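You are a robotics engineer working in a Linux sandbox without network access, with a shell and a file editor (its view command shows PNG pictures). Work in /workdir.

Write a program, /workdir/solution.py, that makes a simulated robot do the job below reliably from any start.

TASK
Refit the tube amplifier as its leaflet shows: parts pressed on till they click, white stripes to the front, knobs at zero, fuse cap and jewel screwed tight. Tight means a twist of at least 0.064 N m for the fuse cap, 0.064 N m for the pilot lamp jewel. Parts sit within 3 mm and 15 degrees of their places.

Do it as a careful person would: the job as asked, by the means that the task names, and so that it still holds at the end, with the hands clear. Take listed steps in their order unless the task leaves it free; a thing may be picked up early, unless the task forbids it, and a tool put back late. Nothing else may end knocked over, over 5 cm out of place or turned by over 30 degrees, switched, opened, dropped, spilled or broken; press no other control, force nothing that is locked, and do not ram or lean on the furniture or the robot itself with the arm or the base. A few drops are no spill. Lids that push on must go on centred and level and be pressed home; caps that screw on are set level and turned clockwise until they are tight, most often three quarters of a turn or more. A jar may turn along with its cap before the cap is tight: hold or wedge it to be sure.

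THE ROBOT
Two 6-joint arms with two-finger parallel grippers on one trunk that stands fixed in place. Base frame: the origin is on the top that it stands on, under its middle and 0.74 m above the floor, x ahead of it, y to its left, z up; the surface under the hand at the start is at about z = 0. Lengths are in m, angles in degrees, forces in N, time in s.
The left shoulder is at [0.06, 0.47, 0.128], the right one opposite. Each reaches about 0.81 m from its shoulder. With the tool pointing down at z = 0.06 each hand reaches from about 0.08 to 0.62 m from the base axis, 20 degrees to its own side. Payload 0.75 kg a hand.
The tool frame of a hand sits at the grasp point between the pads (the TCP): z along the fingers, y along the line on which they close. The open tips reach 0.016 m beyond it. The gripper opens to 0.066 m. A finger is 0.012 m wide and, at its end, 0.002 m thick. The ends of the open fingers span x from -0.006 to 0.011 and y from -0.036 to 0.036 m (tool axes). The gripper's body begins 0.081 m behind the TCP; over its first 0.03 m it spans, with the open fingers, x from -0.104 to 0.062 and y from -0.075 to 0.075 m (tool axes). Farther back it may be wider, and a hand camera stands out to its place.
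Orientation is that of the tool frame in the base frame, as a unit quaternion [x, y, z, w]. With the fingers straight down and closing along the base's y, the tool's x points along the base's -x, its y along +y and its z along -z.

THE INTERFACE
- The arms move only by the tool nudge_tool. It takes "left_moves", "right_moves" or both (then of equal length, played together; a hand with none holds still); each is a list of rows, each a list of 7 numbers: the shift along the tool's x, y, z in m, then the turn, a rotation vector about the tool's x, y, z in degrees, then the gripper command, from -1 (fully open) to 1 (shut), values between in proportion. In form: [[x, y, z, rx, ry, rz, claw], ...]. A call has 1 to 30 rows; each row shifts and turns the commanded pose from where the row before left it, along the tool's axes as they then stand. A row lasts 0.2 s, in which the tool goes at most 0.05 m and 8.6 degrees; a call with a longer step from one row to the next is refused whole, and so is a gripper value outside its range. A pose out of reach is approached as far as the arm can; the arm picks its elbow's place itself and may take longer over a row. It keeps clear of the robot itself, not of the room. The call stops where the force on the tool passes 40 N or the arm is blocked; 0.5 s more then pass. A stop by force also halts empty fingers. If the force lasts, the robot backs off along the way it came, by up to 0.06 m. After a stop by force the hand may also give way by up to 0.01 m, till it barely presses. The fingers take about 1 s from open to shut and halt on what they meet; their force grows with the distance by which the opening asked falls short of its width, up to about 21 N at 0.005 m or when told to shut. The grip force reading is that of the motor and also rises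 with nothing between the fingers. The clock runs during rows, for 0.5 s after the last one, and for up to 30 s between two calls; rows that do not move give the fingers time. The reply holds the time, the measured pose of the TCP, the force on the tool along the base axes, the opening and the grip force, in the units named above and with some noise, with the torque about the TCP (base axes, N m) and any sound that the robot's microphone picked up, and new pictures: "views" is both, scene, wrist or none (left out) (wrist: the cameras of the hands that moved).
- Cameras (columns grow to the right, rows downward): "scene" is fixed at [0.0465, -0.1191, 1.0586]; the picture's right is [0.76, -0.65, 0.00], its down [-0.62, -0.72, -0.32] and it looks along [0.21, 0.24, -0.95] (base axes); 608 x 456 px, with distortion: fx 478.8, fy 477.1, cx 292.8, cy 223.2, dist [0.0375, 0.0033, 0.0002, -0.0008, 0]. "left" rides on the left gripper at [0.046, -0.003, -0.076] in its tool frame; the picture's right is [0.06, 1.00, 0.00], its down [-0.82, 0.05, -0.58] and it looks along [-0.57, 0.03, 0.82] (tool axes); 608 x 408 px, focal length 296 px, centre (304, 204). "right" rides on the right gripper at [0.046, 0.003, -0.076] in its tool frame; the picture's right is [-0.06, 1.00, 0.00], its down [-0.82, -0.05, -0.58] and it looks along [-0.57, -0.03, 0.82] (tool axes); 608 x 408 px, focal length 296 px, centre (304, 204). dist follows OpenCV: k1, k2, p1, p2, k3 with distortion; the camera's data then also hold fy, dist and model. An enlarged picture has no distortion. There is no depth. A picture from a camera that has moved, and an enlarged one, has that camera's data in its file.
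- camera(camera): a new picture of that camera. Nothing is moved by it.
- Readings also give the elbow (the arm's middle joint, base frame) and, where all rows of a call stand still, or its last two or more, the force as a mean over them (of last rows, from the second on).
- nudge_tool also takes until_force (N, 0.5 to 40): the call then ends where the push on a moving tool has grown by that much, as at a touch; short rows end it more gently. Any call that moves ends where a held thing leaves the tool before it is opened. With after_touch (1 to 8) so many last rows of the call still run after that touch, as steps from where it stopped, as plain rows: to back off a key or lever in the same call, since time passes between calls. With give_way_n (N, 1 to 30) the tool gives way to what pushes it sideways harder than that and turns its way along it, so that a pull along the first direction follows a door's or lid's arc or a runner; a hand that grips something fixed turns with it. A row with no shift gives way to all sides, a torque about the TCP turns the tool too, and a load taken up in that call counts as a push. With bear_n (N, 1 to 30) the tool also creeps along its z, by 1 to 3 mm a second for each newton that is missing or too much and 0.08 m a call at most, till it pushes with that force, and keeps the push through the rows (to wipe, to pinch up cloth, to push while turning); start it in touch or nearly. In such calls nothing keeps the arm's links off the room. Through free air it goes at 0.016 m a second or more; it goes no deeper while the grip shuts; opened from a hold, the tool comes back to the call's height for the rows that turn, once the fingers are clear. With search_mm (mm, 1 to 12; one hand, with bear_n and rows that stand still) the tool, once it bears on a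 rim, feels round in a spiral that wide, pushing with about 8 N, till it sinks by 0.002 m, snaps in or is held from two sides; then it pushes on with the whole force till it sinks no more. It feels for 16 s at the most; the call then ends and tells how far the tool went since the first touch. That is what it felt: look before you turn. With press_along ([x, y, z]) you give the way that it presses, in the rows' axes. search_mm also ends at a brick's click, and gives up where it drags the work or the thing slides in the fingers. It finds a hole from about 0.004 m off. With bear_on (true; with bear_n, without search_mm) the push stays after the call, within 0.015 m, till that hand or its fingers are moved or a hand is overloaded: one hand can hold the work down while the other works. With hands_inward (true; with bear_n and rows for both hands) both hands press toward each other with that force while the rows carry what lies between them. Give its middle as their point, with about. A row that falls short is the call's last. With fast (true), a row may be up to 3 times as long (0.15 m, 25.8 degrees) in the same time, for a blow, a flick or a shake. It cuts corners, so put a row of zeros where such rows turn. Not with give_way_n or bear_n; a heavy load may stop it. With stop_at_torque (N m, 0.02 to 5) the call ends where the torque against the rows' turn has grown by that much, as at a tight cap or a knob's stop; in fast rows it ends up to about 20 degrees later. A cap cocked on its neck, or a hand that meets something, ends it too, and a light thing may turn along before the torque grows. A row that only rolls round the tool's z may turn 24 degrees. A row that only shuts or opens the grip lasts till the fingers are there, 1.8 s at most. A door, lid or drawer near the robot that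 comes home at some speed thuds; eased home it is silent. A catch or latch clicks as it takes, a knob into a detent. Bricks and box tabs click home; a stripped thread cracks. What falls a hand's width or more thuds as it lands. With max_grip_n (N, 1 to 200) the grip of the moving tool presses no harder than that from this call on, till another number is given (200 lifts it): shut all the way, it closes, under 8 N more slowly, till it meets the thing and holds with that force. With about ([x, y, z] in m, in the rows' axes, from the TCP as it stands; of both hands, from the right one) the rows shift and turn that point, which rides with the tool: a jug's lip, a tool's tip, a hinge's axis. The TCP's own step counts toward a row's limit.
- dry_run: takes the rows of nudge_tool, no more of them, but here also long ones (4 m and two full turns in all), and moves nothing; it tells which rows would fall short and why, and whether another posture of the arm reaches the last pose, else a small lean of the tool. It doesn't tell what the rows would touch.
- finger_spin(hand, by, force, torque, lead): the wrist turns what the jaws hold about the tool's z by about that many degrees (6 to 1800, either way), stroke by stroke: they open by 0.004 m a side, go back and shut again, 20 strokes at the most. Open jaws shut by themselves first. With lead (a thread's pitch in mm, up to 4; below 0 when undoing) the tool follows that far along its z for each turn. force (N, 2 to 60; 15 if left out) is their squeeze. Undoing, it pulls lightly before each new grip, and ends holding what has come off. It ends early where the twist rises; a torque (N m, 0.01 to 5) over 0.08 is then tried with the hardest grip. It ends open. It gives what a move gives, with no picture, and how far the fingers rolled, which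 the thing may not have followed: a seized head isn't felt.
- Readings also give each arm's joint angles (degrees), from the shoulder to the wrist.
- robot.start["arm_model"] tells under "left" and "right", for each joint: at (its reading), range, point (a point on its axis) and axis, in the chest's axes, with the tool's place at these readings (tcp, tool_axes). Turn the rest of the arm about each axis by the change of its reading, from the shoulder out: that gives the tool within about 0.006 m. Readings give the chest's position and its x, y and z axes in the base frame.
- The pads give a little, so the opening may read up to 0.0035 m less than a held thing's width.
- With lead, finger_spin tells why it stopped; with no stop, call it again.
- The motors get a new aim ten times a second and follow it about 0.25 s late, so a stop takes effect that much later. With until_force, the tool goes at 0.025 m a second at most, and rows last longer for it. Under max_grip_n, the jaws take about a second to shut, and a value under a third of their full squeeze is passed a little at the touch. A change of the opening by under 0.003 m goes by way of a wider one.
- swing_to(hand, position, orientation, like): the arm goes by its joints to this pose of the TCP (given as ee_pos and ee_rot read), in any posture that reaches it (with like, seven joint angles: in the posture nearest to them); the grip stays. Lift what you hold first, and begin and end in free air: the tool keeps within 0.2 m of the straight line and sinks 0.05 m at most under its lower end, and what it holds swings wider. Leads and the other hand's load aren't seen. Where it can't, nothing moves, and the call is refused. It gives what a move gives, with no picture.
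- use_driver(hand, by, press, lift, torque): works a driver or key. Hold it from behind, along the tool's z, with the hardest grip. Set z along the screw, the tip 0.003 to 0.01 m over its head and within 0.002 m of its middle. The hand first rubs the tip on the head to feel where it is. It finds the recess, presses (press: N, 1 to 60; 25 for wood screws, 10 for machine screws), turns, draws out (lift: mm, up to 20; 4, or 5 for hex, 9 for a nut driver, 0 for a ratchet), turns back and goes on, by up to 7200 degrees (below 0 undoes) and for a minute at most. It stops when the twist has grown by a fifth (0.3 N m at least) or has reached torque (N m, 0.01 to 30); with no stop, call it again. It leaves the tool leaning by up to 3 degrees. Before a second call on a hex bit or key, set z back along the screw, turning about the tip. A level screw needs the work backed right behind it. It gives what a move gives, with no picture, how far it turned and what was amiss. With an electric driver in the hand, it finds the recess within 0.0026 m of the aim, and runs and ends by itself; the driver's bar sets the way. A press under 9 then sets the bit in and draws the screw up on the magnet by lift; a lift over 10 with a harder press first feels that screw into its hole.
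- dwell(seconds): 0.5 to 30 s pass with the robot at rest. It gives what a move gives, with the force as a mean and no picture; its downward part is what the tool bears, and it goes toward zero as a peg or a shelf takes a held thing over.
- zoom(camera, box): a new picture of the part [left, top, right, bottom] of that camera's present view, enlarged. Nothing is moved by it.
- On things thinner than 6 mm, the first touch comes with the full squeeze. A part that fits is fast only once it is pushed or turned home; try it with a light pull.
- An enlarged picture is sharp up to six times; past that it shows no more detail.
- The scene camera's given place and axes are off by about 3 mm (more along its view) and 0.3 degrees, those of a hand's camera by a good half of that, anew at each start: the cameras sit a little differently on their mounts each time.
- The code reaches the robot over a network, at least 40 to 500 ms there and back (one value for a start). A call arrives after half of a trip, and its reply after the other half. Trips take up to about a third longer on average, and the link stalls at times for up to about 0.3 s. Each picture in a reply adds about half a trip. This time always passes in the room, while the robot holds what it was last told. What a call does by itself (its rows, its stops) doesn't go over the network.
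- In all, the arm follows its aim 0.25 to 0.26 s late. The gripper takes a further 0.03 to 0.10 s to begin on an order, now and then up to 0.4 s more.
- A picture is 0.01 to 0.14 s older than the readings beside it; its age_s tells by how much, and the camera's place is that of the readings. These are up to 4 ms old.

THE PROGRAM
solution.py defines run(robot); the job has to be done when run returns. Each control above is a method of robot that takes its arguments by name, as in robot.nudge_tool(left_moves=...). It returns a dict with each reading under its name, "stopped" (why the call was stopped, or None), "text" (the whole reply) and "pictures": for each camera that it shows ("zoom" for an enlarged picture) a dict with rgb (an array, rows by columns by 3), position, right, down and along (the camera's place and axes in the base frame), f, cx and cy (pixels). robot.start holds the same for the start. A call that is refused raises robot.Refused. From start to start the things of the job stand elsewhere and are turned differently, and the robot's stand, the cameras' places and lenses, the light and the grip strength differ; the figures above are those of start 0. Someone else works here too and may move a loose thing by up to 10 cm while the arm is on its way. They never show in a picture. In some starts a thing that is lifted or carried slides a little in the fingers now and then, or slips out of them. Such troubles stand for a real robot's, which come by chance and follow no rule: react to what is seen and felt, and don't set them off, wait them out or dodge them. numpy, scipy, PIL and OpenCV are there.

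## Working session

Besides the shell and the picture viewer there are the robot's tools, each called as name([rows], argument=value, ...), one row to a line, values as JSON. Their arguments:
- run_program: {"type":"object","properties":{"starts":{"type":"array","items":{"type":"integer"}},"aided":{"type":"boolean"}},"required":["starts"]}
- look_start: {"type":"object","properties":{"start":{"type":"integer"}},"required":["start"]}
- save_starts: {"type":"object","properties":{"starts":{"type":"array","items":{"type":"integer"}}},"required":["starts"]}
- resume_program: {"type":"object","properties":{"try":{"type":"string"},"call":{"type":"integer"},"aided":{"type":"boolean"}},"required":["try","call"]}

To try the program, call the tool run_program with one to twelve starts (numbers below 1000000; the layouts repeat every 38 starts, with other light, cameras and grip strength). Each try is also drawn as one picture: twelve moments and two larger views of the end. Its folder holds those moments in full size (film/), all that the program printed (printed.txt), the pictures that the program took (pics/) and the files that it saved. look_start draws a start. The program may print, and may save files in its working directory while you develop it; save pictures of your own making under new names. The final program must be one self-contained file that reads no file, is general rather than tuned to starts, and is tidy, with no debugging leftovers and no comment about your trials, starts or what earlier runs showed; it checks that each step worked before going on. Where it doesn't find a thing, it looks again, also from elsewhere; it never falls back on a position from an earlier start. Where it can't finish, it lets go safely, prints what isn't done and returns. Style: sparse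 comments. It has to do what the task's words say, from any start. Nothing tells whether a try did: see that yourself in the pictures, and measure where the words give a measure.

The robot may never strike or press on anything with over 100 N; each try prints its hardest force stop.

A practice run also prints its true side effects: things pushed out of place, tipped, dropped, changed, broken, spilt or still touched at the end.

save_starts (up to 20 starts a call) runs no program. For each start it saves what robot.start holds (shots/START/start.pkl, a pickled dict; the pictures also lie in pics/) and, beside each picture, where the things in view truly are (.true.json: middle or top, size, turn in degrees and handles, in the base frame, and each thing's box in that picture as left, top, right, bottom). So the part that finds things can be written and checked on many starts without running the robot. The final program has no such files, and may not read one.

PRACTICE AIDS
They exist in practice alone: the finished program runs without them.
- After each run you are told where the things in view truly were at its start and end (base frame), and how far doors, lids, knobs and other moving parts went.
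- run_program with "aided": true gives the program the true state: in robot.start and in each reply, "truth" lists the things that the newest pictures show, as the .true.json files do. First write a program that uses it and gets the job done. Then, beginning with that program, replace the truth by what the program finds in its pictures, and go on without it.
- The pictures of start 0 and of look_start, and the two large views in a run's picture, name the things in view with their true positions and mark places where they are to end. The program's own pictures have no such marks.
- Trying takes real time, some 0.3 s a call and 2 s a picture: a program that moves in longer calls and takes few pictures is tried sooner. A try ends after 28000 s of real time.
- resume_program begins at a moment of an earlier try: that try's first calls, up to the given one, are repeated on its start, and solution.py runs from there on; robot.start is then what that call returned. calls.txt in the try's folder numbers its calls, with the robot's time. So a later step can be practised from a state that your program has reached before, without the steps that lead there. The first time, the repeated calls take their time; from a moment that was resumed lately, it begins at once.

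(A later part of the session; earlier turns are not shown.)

```bash
cd /workdir; cat src/c_arm.py src/d_cell.py
```

```text
# ---------------------------------------------------------------- the arms

# Unknowns of an arm: joint offsets, turn and shift of its camera, sag of the joints under weight.
SPREAD = np.r_[.015, .015, .02, .03, .03, .04, [.003] * 3, [.002] * 3, 1e-6, .002, .004, .004, .006, 1e-6]
GIVE = rad([.5, .112, .17, 1., .55, 2.4])
SLACK, LOADED_SLACK = rad([.15, .18, .33, .12, .17, .19]), rad([0, .095, 0, 0, 0, 0])


class Trouble(Exception):
    pass


class Arm:
    def __init__(self, robot, side):
        self.robot, self.side, self.sign = robot, side, 1 if side == 'right' else -1
        self.errors = np.zeros(len(SPREAD))
        self.claw, self.bias = -1., np.zeros(6)
        self.sounds, self.knock = [], None
        self.read(robot.start)
        self.aim = chain(self.sign, self.q - self.droop(self.q))[0]
        self.mount = inv(self.reading) @ reported(robot.start['pictures'][side])

    def read(self, reply):
        get = lambda key: np.array(reply[f'{self.side}_{key}'])
        self.reply, self.width, self.force = reply, float(get('width')), get('wrist_force')
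        told, T = rad(np.delete(get('joint angles'), 2)), pose(Rot.from_quat(get('ee_rot')).as_matrix(), get('ee_pos'))

        def misfit(q):
            F, elbow = chain(self.sign, q)[:2]
            return np.r_[(q - told) / .0005, gap(F, T) / np.repeat([.0006, .0001], 3), (elbow - get('elbow')) / .0002]

        r, J = jacobian(misfit, told)
        self.q = told - np.linalg.lstsq(J, r, rcond=None)[0]
        self.reading = chain(self.sign, self.q)[0]

    def listen(self, reply):
        for line in reply['text'].splitlines():
            sounds = re.findall('snap|pop', line) if line.startswith('heard') else []
            self.sounds += sounds
            if 'pop' in sounds:
                self.knock = self.tool()

    def tool(self, q=None, errors=None):
        """True tool pose at these joint readings."""
        q, e = self.q if q is None else q, self.errors if errors is None else errors
        return chain(self.sign, q + e[:6] + e[12:] * weight_torque(self.sign, q))[0]

    def eye(self, errors=None):
        return shifted(self.mount, (self.errors if errors is None else errors)[6:12])

    def joints(self, T, margin=rad(3)):
        """Joint readings that give this true tool pose, or None."""
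        q = solve(self.sign, T)
        if q is not None:
            q = q - self.errors[:6] - self.errors[12:] * weight_torque(self.sign, q)
            if (q > LIMITS[0] + margin).all() and (q < LIMITS[1] - margin).all():
                return q

    def nearest(self, T, q):
        for _ in range(3):
            r, J = jacobian(lambda x: gap(chain(self.sign, x)[0], T), q)
            q = q - np.linalg.solve(J.T @ J + 1e-7 * np.eye(6), J.T @ r)
        return q

    def view(self, pic):
        q = self.nearest(reported(pic) @ inv(self.mount), self.q)
        view = View(pic, self.tool(q) @ self.eye(), q)
        for side in (-1, 1):
            view.cover(apply(self.tool(q), finger(self.width + .001, side)))
        return view

    def look(self):
        reply = self.robot.camera(camera=self.side)
        dev_text(reply)  #dev
        return self.view(reply['pictures'][self.side])

    def zoom(self, points, margin=.1):
        return self.view(enlarge(self.robot, self.side, self.tool() @ self.eye(), points, margin))

    def vantage(self, target, yaw, height=.33):
        """Joint readings from which the camera has this point in the part of its picture that the fingers leave free."""
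        ray = rz(yaw) @ [np.sin(rad(13)), 0, -np.cos(rad(13))]
        eye = target + ray * (height - target[2]) / ray[2]
        for _ in range(50):
            R = swing(ray, unit(target - eye)) @ downward(yaw)
            T = pose(R, eye - R @ self.mount[:3, 3])
            q = self.joints(T, rad(8))
            if q is not None and T[0, 3] < .52:
                return q
            eye[:2] += .01 * unit(shoulder(self.sign)[:2] + [.2, .1 * self.sign] - eye[:2])

    def send(self, aims, **options):
        """Run through these aims (poses as the motors read them), a row each."""
        for i in range(0, len(aims), 30):
            rows, last = [], self.aim
            for T in aims[i:i + 30]:
                D = inv(last) @ T
                rows.append([*map(float, D[:3, 3]), *map(float, deg(rotvec(D[:3, :3]))), float(self.claw)])
                last = T
            self.aim = last
            self.read(self.robot.nudge_tool(**{self.side + '_moves': rows}, **options))
            self.listen(self.reply)
            note(self, aims[i:i + 30])  #dev
            if self.reply['stopped']:
                self.aim, self.bias = self.reading, np.zeros(6)
                if 'torque grew' in self.reply['stopped']:
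                    return False
                raise Trouble(self.reply['stopped'])
        return True

    def droop(self, q):
        return weight_torque(self.sign, q) * GIVE

    def slack(self, q):
        return SLACK + LOADED_SLACK * np.abs(weight_torque(self.sign, q))

    def between(self, a, b, step):
        """Poses from joint angles a to b, a row apart."""
        d = gap(chain(self.sign, b)[0], chain(self.sign, a)[0])
        n = int(max(norm(d[3:]) / step, np.abs(b - a).max() / rad(8))) + 1
        while True:
            leg = [chain(self.sign, a + (b - a) * k / n)[0] for k in range(n + 1)]
            steps = np.array([gap(y, x) for x, y in zip(leg, leg[1:])])
            if norm(steps[:, 3:], axis=1).max() < .048 and norm(steps[:, :3], axis=1).max() < rad(8.4):
                return leg[1:]
            n += 1

    def follow(self, path, step=.035, rest=0, free=True, push=0.):
        """Move through these joint readings, leading each joint by its friction."""
        aims, last, aimed = [], self.q, self.nearest(self.aim, self.q)
        start, lead, run = self.q, aimed - self.q + self.droop(self.q) - self.bias, np.zeros(6)
        for q in path:
            d = q - last
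            going = np.abs(d) > rad(.02)
            run = np.where(going, np.where(d * run > 0, run + d, d), run)
            turned = np.where(going, np.sign(d) * self.slack(q), lead)
            if (np.abs(turned - lead) > self.slack(q)).any():
                aimed, before = aimed + (turned - lead) * .8, aimed
                aims += self.between(before, aimed, .035)
            lead, last, before = turned, q, aimed
            aimed = q + lead + self.bias - self.droop(q)
            aims += self.between(before, aimed, step)
        if push:
            J = jacobian(lambda x: chain(self.sign, x)[0][2, 3:], last)[1][0]
            aims += self.between(aimed, aimed - GIVE * J * push, .003)
        self.send(aims + aims[-1:] * rest)
        dev_goal(self, last, free)  #dev
        if free:
            slid = (np.abs(run) > rad(.15)) & (np.abs(self.q - start) > rad(.08)) | (run != 0) & (np.abs(run) < rad(1))
            self.bias = self.bias + np.where(slid, .3, 0) * (last - self.q)
            offset = aimed - self.q + self.droop(self.q)
            self.bias = np.clip(self.bias, offset - 1.5 * self.slack(last), offset + 1.5 * self.slack(last))
            if (np.abs(self.bias) > self.slack(last) + rad(.2)).any():
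                self.aim, self.bias = chain(self.sign, aimed - self.bias)[0], np.zeros(6)

    def line(self, T, step=.003, rest=1, **options):
        """Move the tool straight to this true pose."""
        start = self.tool()
        d = gap(T, start)
        n = int(max(norm(d[3:]) / .02, norm(d[:3]) / rad(8))) + 1
        path = [self.joints(shifted(start, d * k / n), -rad(2)) for k in range(1, n + 1)]
        if path[-1] is None:
            raise Trouble('out of reach')
        self.follow([q for q in path if q is not None], step, rest, **options)

    def within_reach(self, T, tip=np.zeros(3), leans=sorted(np.r_[-30:-6:2, -6:6:.5, 6:70:2], key=abs)):
        """This pose, leant about a point of the tool as far as the arm needs, or None."""
        axis, point = np.cross(unit((T[:3, 3] - shoulder(self.sign)) * [1, 1, 0]), UP), apply(T, tip)
        turns = (turn(axis * rad(lean)) @ T[:3, :3] for lean in leans)
        return first(P if self.joints(P, 0) is not None else None for P in (pose(R, point - R @ tip) for R in turns))

    def column(self, T, height):
        """Joint readings from this pose straight up to a height, or None."""
        path = []
        for z in np.linspace(T[2, 3], height, int(abs(height - T[2, 3]) / .025) + 2):
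            P = self.within_reach(pose(T[:3, :3], [*T[:2, 3], z]))
            if P is None:
                return None
            path.append(self.joints(P, 0))
        return path

    def reach(self, T, tip, within, step=.003):
        """Go to a pose, and closely with this point of the tool."""
        T = self.within_reach(T, tip)
        if T is None:
            raise Trouble('out of reach')
        if norm(apply(self.tool(), tip) - apply(T, tip)) > within or norm(gap(self.tool(), T)[:3]) > rad(1.2):
            self.line(T, step)
        self.align(T, tip, within)

    def lift(self, height, step=.005, rest=0):
        path = self.column(self.tool(), self.tool()[2, 3] + height)
        if path is None:
            raise Trouble('out of reach')
        self.follow(path[1:], step, rest, free=False)

    def rise(self, T, step, rest):
        """Go up or down to a pose near by."""
        path = self.column(T, T[2, 3])
        if path is None:
            raise Trouble('out of reach')
        self.follow(path[:1], step, rest)

    def align(self, T, tip, within):
        """Bring a point of the tool to its place in this pose; the last bit is taken up in the wrist."""
        goal = apply(T, tip)
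        for k in range(9):
            miss = apply(self.tool(), tip) - goal
            if norm(miss[:2]) < within * (1 + k / 8) and abs(miss[2]) < .002:
                return
            q = self.joints(T, -rad(2))
            if q is None or norm(miss[:2]) > .003 or norm(gap(self.tool(), T)[:2]) > rad(1.2):
                self.line(T)
                continue
            kept = 1 if abs(miss[2]) > .002 else 3
            q[:kept] = self.q[:kept]
            for _ in range(2):
                miss, J = jacobian(lambda x: apply(self.tool(x), tip) - goal, q)
                q[3:5] -= np.linalg.lstsq(J[:2, 3:5], miss[:2], rcond=None)[0]
            self.follow([np.where(np.abs(q - self.q) * .25 < .6 * within, self.q, q)], .003, 1)

    def lower(self, tip, height, push=0.):
        """Move straight down till a point of the tool is at this height; gives how far it stays above."""
        above = lambda: apply(self.tool(), tip)[2] - height
        self.line(moved(self.tool(), -UP * max(above(), .0005)), rest=2 if push else 1, free=False, push=push)
        return above()

    def relax(self):
        self.send(self.between(self.nearest(self.aim, self.q), self.q + self.bias - self.droop(self.q), .004))

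    def grip(self, opening, roll=0., step=22, **options):
        """Set the fingers, then turn clockwise by the last joint alone; tells whether it went the whole way."""
        self.claw, n = float(np.clip(1 - 2 * opening / .066, -1, 1)), int(np.ceil(abs(roll) / rad(step)))
        return self.send([self.aim @ pose(rz(angle)) for angle in np.linspace(0, roll, n + 1)], **options)

PARKED, AWAY = rad([10, -30, 110, 0, 85, 10]), rad([-50, -45, 105, 0, 85, 0])
# Yaw and pitch of the hand, distance and slant of its camera, and the point of the deck that it looks at.
POSTURES = [(0, 10, .3, 25, 0, 0), (-60, 20, .24, 25, 0, .04), (-100, -5, .24, 20, -.03, .06), (-50, -20, .22, 5, -.03, .06),
            (20, 25, .24, 40, -.02, .04), (-30, 45, .26, 60, -.02, .02), (-70, 5, .19, 15, -.04, .09), (10, -5, .19, 10, -.05, .09)]
LANES = (.38, .17), (-.28, -.07)


class Cell:
    """Both arms and the chassis, fitted to the pictures of its print."""

    def __init__(self, robot):
        self.robot, self.print = robot, Print()
        self.arms = [Arm(robot, 'left'), Arm(robot, 'right')]
        self.chassis, self.sightings, self.surveys = None, [], 0

    def sight(self, arm, view, rough=False):
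        guesses = self.print.search(view) if self.chassis is None else [self.chassis]
        if rough and self.chassis is not None:
            guesses = guesses + self.print.search(view)
        for C in guesses:
            found = self.print.locate(view, inv(C) @ view.T, rough)
            if found:
                T, cov, _ = found
                whiten = np.linalg.cholesky(inv(4 * cov + np.diag(np.repeat([.001, .0003], 3) ** 2))).T
                self.sightings.append((arm, view.q, T, whiten))
                if self.chassis is None:
                    C = view.T @ inv(T)
                    self.chassis = pose(rz(np.arctan2(C[1, 0], C[0, 0])), [*C[:2, 3], DECK])
                return T

    def calibrate(self):
        spread = np.r_[1, 1, 1, SPREAD, SPREAD]
        C = self.chassis
        x = np.r_[C[:2, 3], np.arctan2(C[1, 0], C[0, 0]), self.arms[0].errors, self.arms[1].errors]
        n = len(SPREAD)
        for _ in range(3):
            A, b = np.diag(spread ** -2), x / spread ** 2
            for arm, q, T, whiten in self.sightings:
                k = np.r_[0:3, 3 + n * self.arms.index(arm) + np.arange(n)]
                r, J = jacobian(lambda y: whiten @ gap(
                    inv(pose(rz(y[2]), [*y[:2], DECK])) @ arm.tool(q, y[3:]) @ arm.eye(y[3:]), T), x[k])
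                w = 1 / (1 + r @ r / 25) if _ else 1
                A[np.ix_(k, k)] += w * J.T @ J
                b[k] += w * J.T @ r
            x = x - np.linalg.solve(A, b)
        self.chassis = pose(rz(x[2]), [*x[:2], DECK])
        self.arms[0].errors, self.arms[1].errors = x[3:3 + n], x[3 + n:]
        self.cov = inv(A)

    def learn(self):
        """Views of the chassis from many postures, by which the arms are calibrated."""
        views = []
        for arm in self.arms:
            arm.follow([PARKED])
        for arm in self.arms:
            for yaw, pitch, distance, slant, x, y in POSTURES:
                target = apply(pose(p=[.35, .03, DECK]) if self.chassis is None else self.chassis, [x, -arm.sign * y, 0])
                yaw = rad(-arm.sign * yaw)
                R = downward(yaw, rad(pitch))
                p = target - distance * rz(yaw) @ [np.sin(rad(slant)), 0, -np.cos(rad(slant))] - R @ arm.mount[:3, 3]
                p[2] = max(p[2], .17)
                inward = unit((shoulder(arm.sign) - p) * [1, 1, 0])
                q = first(arm.joints(pose(R, p + k * .01 * inward)) for k in range(30))
                if q is not None:
                    arm.follow([q], rest=4)
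                    views.append((arm, arm.look()))
                    if self.sight(*views[-1], True) is not None:
                        self.calibrate()
            arm.follow([PARKED])
        return views

    def survey(self):
        """Views of the whole bench from both hands and from the fixed camera, from other places each time."""
        taken, odd = self.learn() if self.chassis is None else [], self.surveys % 2
        self.surveys += 1
        for arm, lanes in zip(self.arms, LANES):
            for j, y in enumerate(lanes):
                for x in (.13, .22, .31, .4, .5, .6)[::1 - 2 * j]:
                    q = arm.vantage(np.array([x + .03 * odd, y, 0]), rad(25 * (j ^ odd)) * arm.sign)
                    if q is not None:
                        arm.follow([q], rest=3)
                        taken.append((arm, arm.look()))
                        self.sight(*taken[-1])
            arm.follow([AWAY])
        self.calibrate()
        for arm, view in taken:
            view.T = arm.tool(view.q) @ arm.eye()
        cameras = [[view for owner, view in taken if owner is arm] for arm in self.arms] + [self.overview()]
        for views in filter(None, cameras):
            wood = bench_hue(views)
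            for view in views:
                view.wood = wood
        return sum(cameras, [])

    def overview(self):
        """Enlarged pictures from the fixed camera, placed by the print on the deck."""
        def tile(points):
            pic = enlarge(self.robot, 'scene', reported(self.robot.start['pictures']['scene']), points, 0)
            return View(pic, reported(pic))

        deck = tile(apply(self.chassis, corners([-.095, -.15, 0], [.095, .15, 0])))
        found = first(self.print.locate(deck, inv(self.chassis) @ deck.T, rough, [.006, .004]) for rough in (False, True))
        if found is None:
            return []
        mend = self.chassis @ found[0] @ inv(deck.T)
        views = [deck] + [tile(corners([x, y, 0], [x + .21, y + .31, .05])) for x in (.06, .27, .48) for y in (-.38, -.07, .24)]
        for view in views:
            view.T = mend @ view.T
            for arm in self.arms:
                for hull in arm_hulls(arm.sign, arm.q):
                    view.cover(hull)
        return views

    def closeup(self, points):
        """An enlarged picture of these points from high above, or None."""
        middle = points.mean(0)
        arm = self.arms[int(middle[1] < 0)]
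        q = arm.vantage(middle, 0)
        if q is not None:
            arm.follow([q], rest=4)
            view = arm.zoom(points)
            arm.follow([AWAY])
            return view

    def offset(self, arm):
        """How far the chassis, as this hand now sees it, lies from where it is reckoned; None if the print is not seen."""
        view = arm.look()
        T = self.sight(arm, view)
        return None if T is None else view.T @ inv(self.chassis @ T)
```

```bash
cd /workdir; cat src/e_bench.py src/f_plan.py
```

```text
# ---------------------------------------------------------------- what stands where

Kind = namedtuple('Kind', 'hold depth width rim seat places spin')
PREAMPS = [(-2.05, 10.17), (-57, 10.15), (-112, 10.17)]
# Height of the hold and its depth beyond the TCP, width there, heights of the socket's rim and of the seated foot.
KINDS = dict(
    power=Kind(.072, .007, .0294, .0157, .0025, [(-52, -55.8), (-112, -55.8)], 180),
    rectifier=Kind(.054, .005, .038, .0157, .0025, [(7.95, -55.8)], 180),
    capacitor=Kind(.053, .007, .0348, .0157, .0025, [(115.77, 12.12), (57.9, 12.15)], 180),
    preamp=Kind(.036, .007, .0218, .010, .0024, PREAMPS, None),
    shield=Kind(.045, .007, .0281, .0595, .002, PREAMPS, None),
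    bulb=Kind(.020, .0105, .0124, .010, 0, [(82.85, 68.1)], None),
    fuse=Kind(.027, .011, .0064, .020, .001, [(124.8, 68.1)], None),
    jewel=Kind(.012, .010, .0236, .028, .004, [(82.85, 68.1)], None),
    cap=Kind(.018, .008, .0235, .033, .0115, [(124.8, 68.1)], None),
    knob=Kind(.013, .009, .0206, .0147, .004, [(u + .2, 66.1) for u in DIALS], 135))
SOCKETS = dict(power=(.018, .0157), rectifier=(.018, .0157), capacitor=(.018, .0157), preamp=(.013, .0167),
               bulb=(.0105, .010), fuse=(.011, .02), knob=(.004, .0147))
BLOCKS = [corners(on_deck(-148, -93, -56), on_deck(148, 93, 0)), corners(on_deck(58, -88, 0), on_deck(140, -26, 64))]
CIRCLE = np.c_[np.cos(np.arange(20) * np.pi / 10), np.sin(np.arange(20) * np.pi / 10), np.zeros(20)]
# Height and half length of what shows best of a part that is mostly clear glass.
CORES = dict(bulb=(.006, .006), fuse=(.003, .004), preamp=(.032, .018))
SLIDE = np.c_[np.zeros((3, 3)), np.eye(3)]
SURE = .55
MARGINS, DREAD = np.array([0, .0015, .003, .0045, .006, .009, .0135, .021]), np.array([30, 15, 8, 4, 2, 1, .5, .2])


class Part:
    """Its pose has z along its axis from the foot, and x toward its stripe or pointer."""

    def __init__(self, kind, P, score=1.):
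        self.kind, self.pose, self.score = kind, P, score
        self.shape, self.spec = SHAPES[kind], KINDS[kind]
        self.place, self.hole, self.grip, self.width = None, None, None, 0.

    @property
    def lying(self):
        return bool(self.pose[2, 2] < .7)

    @property
    def middle(self):
        return apply(self.pose, UP * self.shape.height / 2)

    @property
    def core(self):
        return apply(self.pose, UP * CORES[self.kind][0]) if self.kind in CORES else self.middle

    def freedom(self, across, up):
        """The twists by which its pose may be off."""
        return [*SLIDE[:2] * across] + [SLIDE[2] * up] * (up > 0) + [about(UP, self.core - self.pose[:3, 3], .15)] * self.lying

    def hull(self, margin=0.):
        ring = CIRCLE * (self.shape.radius + margin)
        return np.r_[ring - UP * margin, ring + UP * (self.shape.height + margin)]

    def distance(self, points):
        X, half = apply(inv(self.pose), points), self.shape.height / 2
        return np.hypot((norm(X[:, :2], axis=1) - self.shape.radius).clip(0), (np.abs(X[:, 2] - half) - half).clip(0)).min()


def postures(kind, spot):
    """The part standing on this spot, and lying there in every direction."""
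    standing = Part(kind, pose(p=[*spot, 0]))
    foot = pose(p=-UP * standing.core[2])
    return [standing] + [Part(kind, pose(rz(a) @ ry(np.pi / 2), [*spot, standing.shape.radius]) @ foot) for a in rad(np.arange(0, 360, 20))]


class Relief:
    """Heights over the bench, grown by several margins."""

    def __init__(self, heights):
        self.layers = np.stack([cv2.dilate(heights, cv2.getStructuringElement(cv2.MORPH_ELLIPSE, (2 * round(m / CELL) + 1,) * 2))
                                + np.float32(m / 3) for m in MARGINS], -1)

    def under(self, points):
        j, i = np.rint(cell_of(points)).astype(int).T
        return self.layers[i.clip(0, PLAN[0] - 1), j.clip(0, PLAN[1] - 1)]

    def danger(self, points):
        depth = (self.under(points) - points[:, 2:]).max(0)
        return DREAD @ np.clip(depth / .002, 0, 1) + 1000 * max(depth[0], 0)


def raise_to(plan, points):
    np.maximum(plan, paint(np.zeros_like(plan), points, float(points[:, 2].max())), out=plan)


class Bench:
    """The rack, the parts and whatever else stands about."""

    def __init__(self):
        self.chassis, self.rack = None, None
        self.parts, self.emptied, self.mistaken = [], [], []
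        self.clutter = np.zeros(PLAN, np.float32)

    def seat(self, kind, k):
        spec = KINDS[kind]
        return self.chassis @ pose(rz(rad(spec.spin or 0)), on_deck(*spec.places[k], 1000 * spec.seat))

    def blocks(self):
        return [apply(self.chassis, b) for b in BLOCKS]

    def rack_block(self, margin=0.):
        return apply(self.rack, corners([-RACK[0] - margin, -RACK[1] - margin, 0], RACK + [margin, margin, 0]))

    def relief(self, *skipped):
        plan = self.clutter.copy()
        for block in self.blocks() + [self.rack_block(), CIRCLE * .045 + UP]:
            raise_to(plan, block)
        for kind, (radius, height) in SOCKETS.items():
            for u, v in KINDS[kind].places:
                raise_to(plan, apply(self.chassis, on_deck(u, v, 1000 * height) + radius * CIRCLE))
        for part in self.parts:
            if part not in skipped and part.grip is None:
                raise_to(plan, apply(part.pose, part.hull()))
        return Relief(plan)

    def loose(self, kind):
        return [p for p in self.parts if p.kind == kind and p.place is None]

    def seated(self, kind, k):
        """The parts that are in the socket for this one."""
        return [p for p in self.parts if p.place == k and p.spec.places == KINDS[kind].places]

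    def missing(self, kind):
        return len(KINDS[kind].places) - sum(p.kind == kind for p in self.parts)

    def map_clutter(self, views):
        heights = np.arange(0, .125, .015)
        bare = bare_bench(views, heights)
        plan = np.where(bare.any(0), heights[bare.argmax(0)], .125).astype(np.float32)
        plan = cv2.dilate(plan * cv2.morphologyEx(np.uint8(plan > 0), cv2.MORPH_OPEN, np.ones((4, 4))), np.ones((7, 7)))
        paint(plan, apply(self.chassis, corners(on_deck(-170, -120), on_deck(170, 115))), 0)
        paint(plan, self.rack_block(.02), 0)
        boards = self.boards(views, bare[0])
        self.clutter = np.where(cv2.dilate(boards, np.ones((19, 21))) > 0, boards, plan)
        return bare[0]

    @staticmethod
    def boards(views, bare):
        """Heights of the leaflets, which lean back from a pale edge that has no bench behind it."""
        x, y, heights = CELLS[..., 0], CELLS[0, :, 1], np.zeros(PLAN, np.float32)
        paper = cv2.morphologyEx(np.uint8(colour_map(views, 'paper', .003) > .5), cv2.MORPH_OPEN, np.ones((3, 5))) > 0
        edge = np.where(paper & ~bare & (x > .49) & (x < .66), x, 1).min(0)
        runs, count = label(median_filter(bare[(x[:, 0] > .59) & (x[:, 0] < .62)].mean(0), 21) < .5)
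        for k in range(1, count + 1):
            run = runs == k
            if (edge[run] < 1).sum() < 25:
                continue
            slopes = np.linspace(-.12, .12, 49)[:, None]
            feet = edge[run] - slopes * y[run]
            votes = (np.abs(feet[:, ::4, None] - feet[:, None]) < .002).sum(-1) * (edge[run][::4] < 1)
            i, j = np.unravel_index(votes.argmax(), votes.shape)
            depth, along = x - slopes[i] * y - feet[i, 4 * j], y + slopes[i] * x
            foot = along[(np.abs(depth - .012) < .003) & ~bare & binary_dilation(run, iterations=14)]
            heights = np.maximum(heights, np.clip(2.9 * (depth + .003), 0, .3) * (along > foot.min() - .002) * (along < foot.max() + .002))
        return heights.astype(np.float32)

    def doubts(self, part):
        """How often a close look has not found such a part at this pose."""
        return sum(p.kind == part.kind and p.lying == part.lying and norm(p.middle - part.middle) < .015 for p in self.mistaken)

    def verify(self, views, part, bonus=0., count=5):
        """The part as the best views show it near its pose."""
        views, P = best_views(views, apply(part.pose, UP * part.shape.height * .7), count), part.pose
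        fits = sorted((fit([v], part.shape, P, part.freedom(.003, 0), Edges=Silhouette) for v in views), key=lambda f: -f[1])[:3]
        if not fits:
            return Part(part.kind, P, 0.)
        score = np.mean([s for _, s in fits]) + bonus - .12 * self.doubts(part) - .06 * part.lying
        return Part(part.kind, shifted(P, np.mean([gap(Q, P) for Q, _ in fits], 0)), score)

    def unclaimed(self, kind):
        free = paint(np.where(self.clutter > SHAPES[kind].height + .04, .6, 1).astype(np.float32), self.blocks()[0], 0)
        for part in self.parts:
            paint(free, apply(part.pose, part.hull(.002)), 0)
        return free

    def find_standing(self, views, kind, bare):
        free = self.unclaimed(kind)
        if kind != 'capacitor':
            free *= paint(np.clip(1.6 * mean_within(bare, .03, .02), 0, 1), self.rack_block(), 0)
        if kind in RINGS:
            free *= ring_map(views, *RINGS[kind])
        if kind in PATCHES:
            free *= patch_map(views, *PATCHES[kind]).clip(0)
        for strength, spot in peaks(free, self.missing(kind) + 2):
            racked = (np.abs(apply(inv(self.rack), [*spot, 0])) < RACK).all()
            part = self.verify(views, Part(kind, pose(p=[*spot, .006 * racked])), .3 * strength - .15)
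            part.hole = tuple(spot) if racked else None
            yield part

    def find_stray(self, views, kind, bare):
        """Try the part, standing and lying, on each unexplained patch of its size."""
        shape, thing = SHAPES[kind], ~bare * paint(self.unclaimed(kind), self.rack_block(.002), 0)
        half = np.hypot(CORES[kind][1] if kind in CORES else shape.height / 2, .7 * shape.radius)
        fill = mean_within(thing, .8 * shape.radius) + mean_within(thing, half) - 2 * mean_within(thing > 0, half + .014, half + .006)
        for strength, spot in peaks(fill / 1.6, self.missing(kind) + 5, .03):
            best = max((self.verify(views, part, count=2) for part in postures(kind, spot)), key=lambda p: p.score)
            yield self.verify(views, best, .3 * strength - .15)

    def wanted(self, part):
        return self.missing(part.kind) and all(p.distance(part.middle[None]) > .002 for p in self.parts)

    def adopt(self, found, least):
        for part in sorted(found, key=lambda p: -p.score):
            if part.score > least and self.wanted(part):
                self.parts.append(part)

    def scrutinize(self, found, closeup):
        """Settle these doubtful finds by an enlarged picture of each."""
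        looked = []
        for part in sorted(found, key=lambda p: -p.score)[:8]:
            if self.wanted(part) and all(norm(part.core - p.core) > .015 for p in looked):
                guesses = [part] if part.hole else postures(part.kind, part.core[:2])
                view = closeup(np.concatenate([apply(p.pose, p.hull(.008)) for p in guesses]))
                for guess in guesses:
                    guess.pose, guess.score = fit([view], guess.shape.plain, guess.pose, guess.freedom(.005, .001)) if view else (guess.pose, 0)
                looked.append(max(guesses, key=lambda p: p.score))
                dev_scrutiny(part, looked[-1], view)  #dev
                self.adopt(looked, .46)
        self.adopt(looked, .36)

    def take_stock(self, views, closeup):
        for view in views:
            view.blocks = self.blocks()
        self.rack = find_rack(views)
        bare = self.map_clutter(views)
        known = [self.verify(views, p, .05) for p in self.parts if p.place is None and p.hole is None]
        self.parts = [p for p in self.parts if p.place is not None]
        for kind, holes in RACK_HOLES.items():
            for hole in holes:
                part = Part(kind, self.rack @ pose(p=hole))
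                part.hole = hole
                if hole not in self.emptied and self.doubts(part) < 2:
                    self.parts.append(part)
        self.adopt(known, SURE)
        for kind in filter(self.missing, ('capacitor', 'shield', 'knob', 'jewel', 'cap', 'bulb')):
            known += self.find_standing(views, kind, bare)
            self.adopt(known, SURE + .2 * (kind == 'bulb'))
        for kind in filter(self.missing, KINDS):
            self.scrutinize([p for p in known if p.kind == kind and p.score > .3], closeup)
            if self.missing(kind):
                self.scrutinize(list(self.find_stray(views, kind, bare)), closeup)
        count, labels, stats, middles = cv2.connectedComponentsWithStats(np.uint8(self.clutter > 0))
        for k in range(1, count):
            if stats[k, 4] < 900 and min(norm(cell_of(p.middle) - middles[k]) for p in self.parts) < .042 / CELL:
                self.clutter[labels == k] = 0
        for part in self.parts:
            paint(self.clutter, apply(part.pose, part.hull(.008)), 0)
            if part.kind in MARKS and part.place is None and not part.lying:
                part.pose = part.pose @ pose(rz(find_mark(best_views(views, part.middle, 14), part.kind, part.pose)[0]))


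# ---------------------------------------------------------------- choosing how to hold a part

PITCHES, SPINS = rad([0, 8, -8, 16, -16, 24, -24, 32, -32, 40, -40, 48, -48, 56, 64]), rad(np.arange(0, 360, 10))
SCREWED = ('jewel', 'cap')
# The cost of standing a part on the bench on the way, and of fitting it with the hand leaning by 10 degrees.
DETOUR = dict(power=25, rectifier=25, capacitor=12, preamp=20, fuse=20, bulb=14, shield=5, jewel=5, cap=5, knob=4)
PINCHES = dict(shield=.054, capacitor=.066)
LEANING = dict(jewel=1e3, cap=1e3, knob=1, shield=1.2)
PRINTED = np.array([on_deck(u, v) for _, u, v, _ in WORDS] + [on_deck(u + d, 66 + e) for u in DIALS for d, e in ((-12, 6), (12, 6), (0, -13))])
Move = namedtuple('Move', 'cost part arm hold opening goal place')


def hold(spec, spin, pitch):
    """The tool's pose in the frame of a held part."""
    return pose(downward(spin, pitch), UP * spec.hold) @ pose(p=[-.002, 0, -spec.depth])


def above_bench(T):
    return moved(T, UP * max(0, .001 - apply(T, finger(0, 1)[:24])[:, 2].min()))


def strain(q):
    return (max(0, rad(42) - q[2]) / rad(10)) ** 2 + (q[3] / rad(45)) ** 2 + (max(0, abs(q[5]) - rad(150)) / rad(10)) ** 2 \
        + (max(0, q[4] - rad(115)) / rad(5)) ** 2


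def hold_costs(arm, relief, spec, P, opening, rise, chassis=None):
    """The cost of each pitch and spin of the hand on a part at this pose."""
    table, points = np.full((len(PITCHES), len(SPINS)), np.inf), hand_points(round(opening, 3))
    if norm(P[:2, 3] - shoulder(arm.sign)[:2]) > .76:
        return table
    for i, pitch in enumerate(PITCHES):
        for j, spin in enumerate(SPINS):
            T = above_bench(P @ hold(spec, spin, pitch))
            q = arm.joints(T) if abs(T[2, 1]) < .1 or P[2, 2] > .7 else None
            q = None if q is None else arm.joints(moved(T, UP * rise))
            if q is None:
                continue
            table[i, j] = strain(q) + relief.danger(apply(T, points))
            if chassis is not None:
                seen = apply(inv(moved(T, UP * (rise + .015)) @ arm.mount) @ chassis, PRINTED)
                u, v = (seen[:, :2] / np.maximum(seen[:, 2:], 1e-3)).T
                table[i, j] += .5 * max(0, 5 - ((np.abs(u) < .95) & (v < -.2) & (v > -.65)).sum())
    return table


def moves(bench, arms, parts, k, spec, room, whim):
    """The ways to bring one of these parts to its place k, or first to a spot on the bench."""
    kind, shape = parts[0].kind, parts[0].shape
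    seat, opening, free = bench.seat(kind, k), spec.width + room, spec.spin is None
    around = bench.relief(*bench.seated(kind, k))
    dislike = LEANING.get(kind, .8) * (PITCHES[:, None] / rad(10)) ** 2 + (kind == 'knob') * (np.arange(len(SPINS)) % 3 > 0)
    fitting = [hold_costs(arm, around, spec, seat, spec.width + .008, spec.rim - spec.seat + .014, bench.chassis) + dislike
               + whim * np.random.random((len(PITCHES), 1)) + whim * np.random.random(len(SPINS)) for arm in arms]
    if kind in SCREWED:
        for table in fitting:
            ways = [np.cumprod([np.roll(table[0], way * j) < table[0].min() + 4 for j in range(1, 6)], 0).sum(0) for way in (1, -1)]
            table[0] += 16 / (1 + ways[0] + ways[1])

    def join(a, b, free):
        """The cheapest hold for both tables: cost, pitch and the spin in each."""
        if free:
            i = (a.min(1) + b.min(1)).argmin()
            return a[i].min() + b[i].min(), PITCHES[i], SPINS[a[i].argmin()], SPINS[b[i].argmin()]
        i, j = np.unravel_index((a + b).argmin(), a.shape)
        return (a + b)[i, j], PITCHES[i], SPINS[j], SPINS[j]

    found, stops, slant = [], None, .1 * (PITCHES[:, None] / rad(10)) ** 2
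    for part in parts:
        relief = bench.relief(part)
        rise = .02 + (RACK[2] - part.pose[2, 3] if part.hole else 0) + max(shape.height - spec.hold, 0)
        taking = [hold_costs(arm, relief, spec, part.pose, opening, rise) + slant for arm in arms]
        for arm, a, b in zip(arms, taking, fitting):
            cost, pitch, spin, other = join(a, b, free)
            if free or not part.lying:
                found.append(Move(cost, part, arm, hold(spec, spin, pitch), opening, seat @ pose(rz(other - spin)), k))
        if found and min(m.cost for m in found) < DETOUR[kind] + min(table.min() for table in fitting):
            continue
        if stops is None:
            stops = []
            for P in spare_spots(bench):
                tables = [hold_costs(arm, around, spec, P, opening, .03 + shape.height - spec.hold) + slant for arm in arms]
                onward = [min(join(np.roll(a, -j, 1), b, free)[0] for a, b in zip(tables, fitting)) for j in range(len(SPINS))]
                stops.append((P, tables, onward))
        for P, tables, onward in stops:
            for arm, a, b in zip(arms, taking, tables):
                for j, later in enumerate(onward):
                    cost, pitch, spin, _ = join(a, np.roll(b, -j, 1), False)
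                    cost += DETOUR[kind] + (min(onward) if part.lying else later)
                    found.append(Move(cost, part, arm, hold(spec, spin, pitch), opening, P @ pose(rz(SPINS[j])), None))
    return found


def plan(bench, arms, parts, k, whim=0.):
    """The cheapest move; a part in a tight spot is pinched with the very tips."""
    spec, cheapest = parts[0].spec, lambda found: min(found, key=lambda m: m.cost)
    best = cheapest(moves(bench, arms, parts, k, spec, .012, whim))
    if best.cost > 50:
        pinch = spec._replace(hold=PINCHES.get(parts[0].kind, spec.hold), depth=.011)
        pinched = cheapest(moves(bench, arms, parts, k, pinch, .006, whim))
        best = pinched if pinched.cost + 15 < best.cost else best
    if best.cost > 200:
        raise Trouble('no hand can get at it')
    return best


def pressing(bench, arms, part):
    """The arm and the pose in which to press on top of a fitted part."""
    spec, relief = part.spec._replace(hold=part.shape.height, depth=.016), bench.relief(*bench.seated(part.kind, part.place))
    tables = np.array([hold_costs(arm, relief, spec, part.pose, .018, .03, bench.chassis) + (PITCHES[:, None] / rad(10)) ** 2 for arm in arms])
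    n, i, j = np.unravel_index(tables.argmin(), tables.shape)
    return arms[n], part.pose @ hold(spec, SPINS[j], PITCHES[i])


def spare_spots(bench):
    """Clear spots on the bench: one for both arms and one near each."""
    layers = bench.relief().layers
    room = np.minimum(cv2.distanceTransform(np.uint8(layers[..., 0] < .002), cv2.DIST_L2, 5) * CELL, .065)
    spots = []
    for middle in ([.16, 0], [.18, .15], [.18, -.15]):
        _, _, _, (j, i) = cv2.minMaxLoc(room - .15 * norm(CELLS - middle, axis=-1))
        spots.append(pose(p=[*CELLS[i, j], 0]))
    return spots
```

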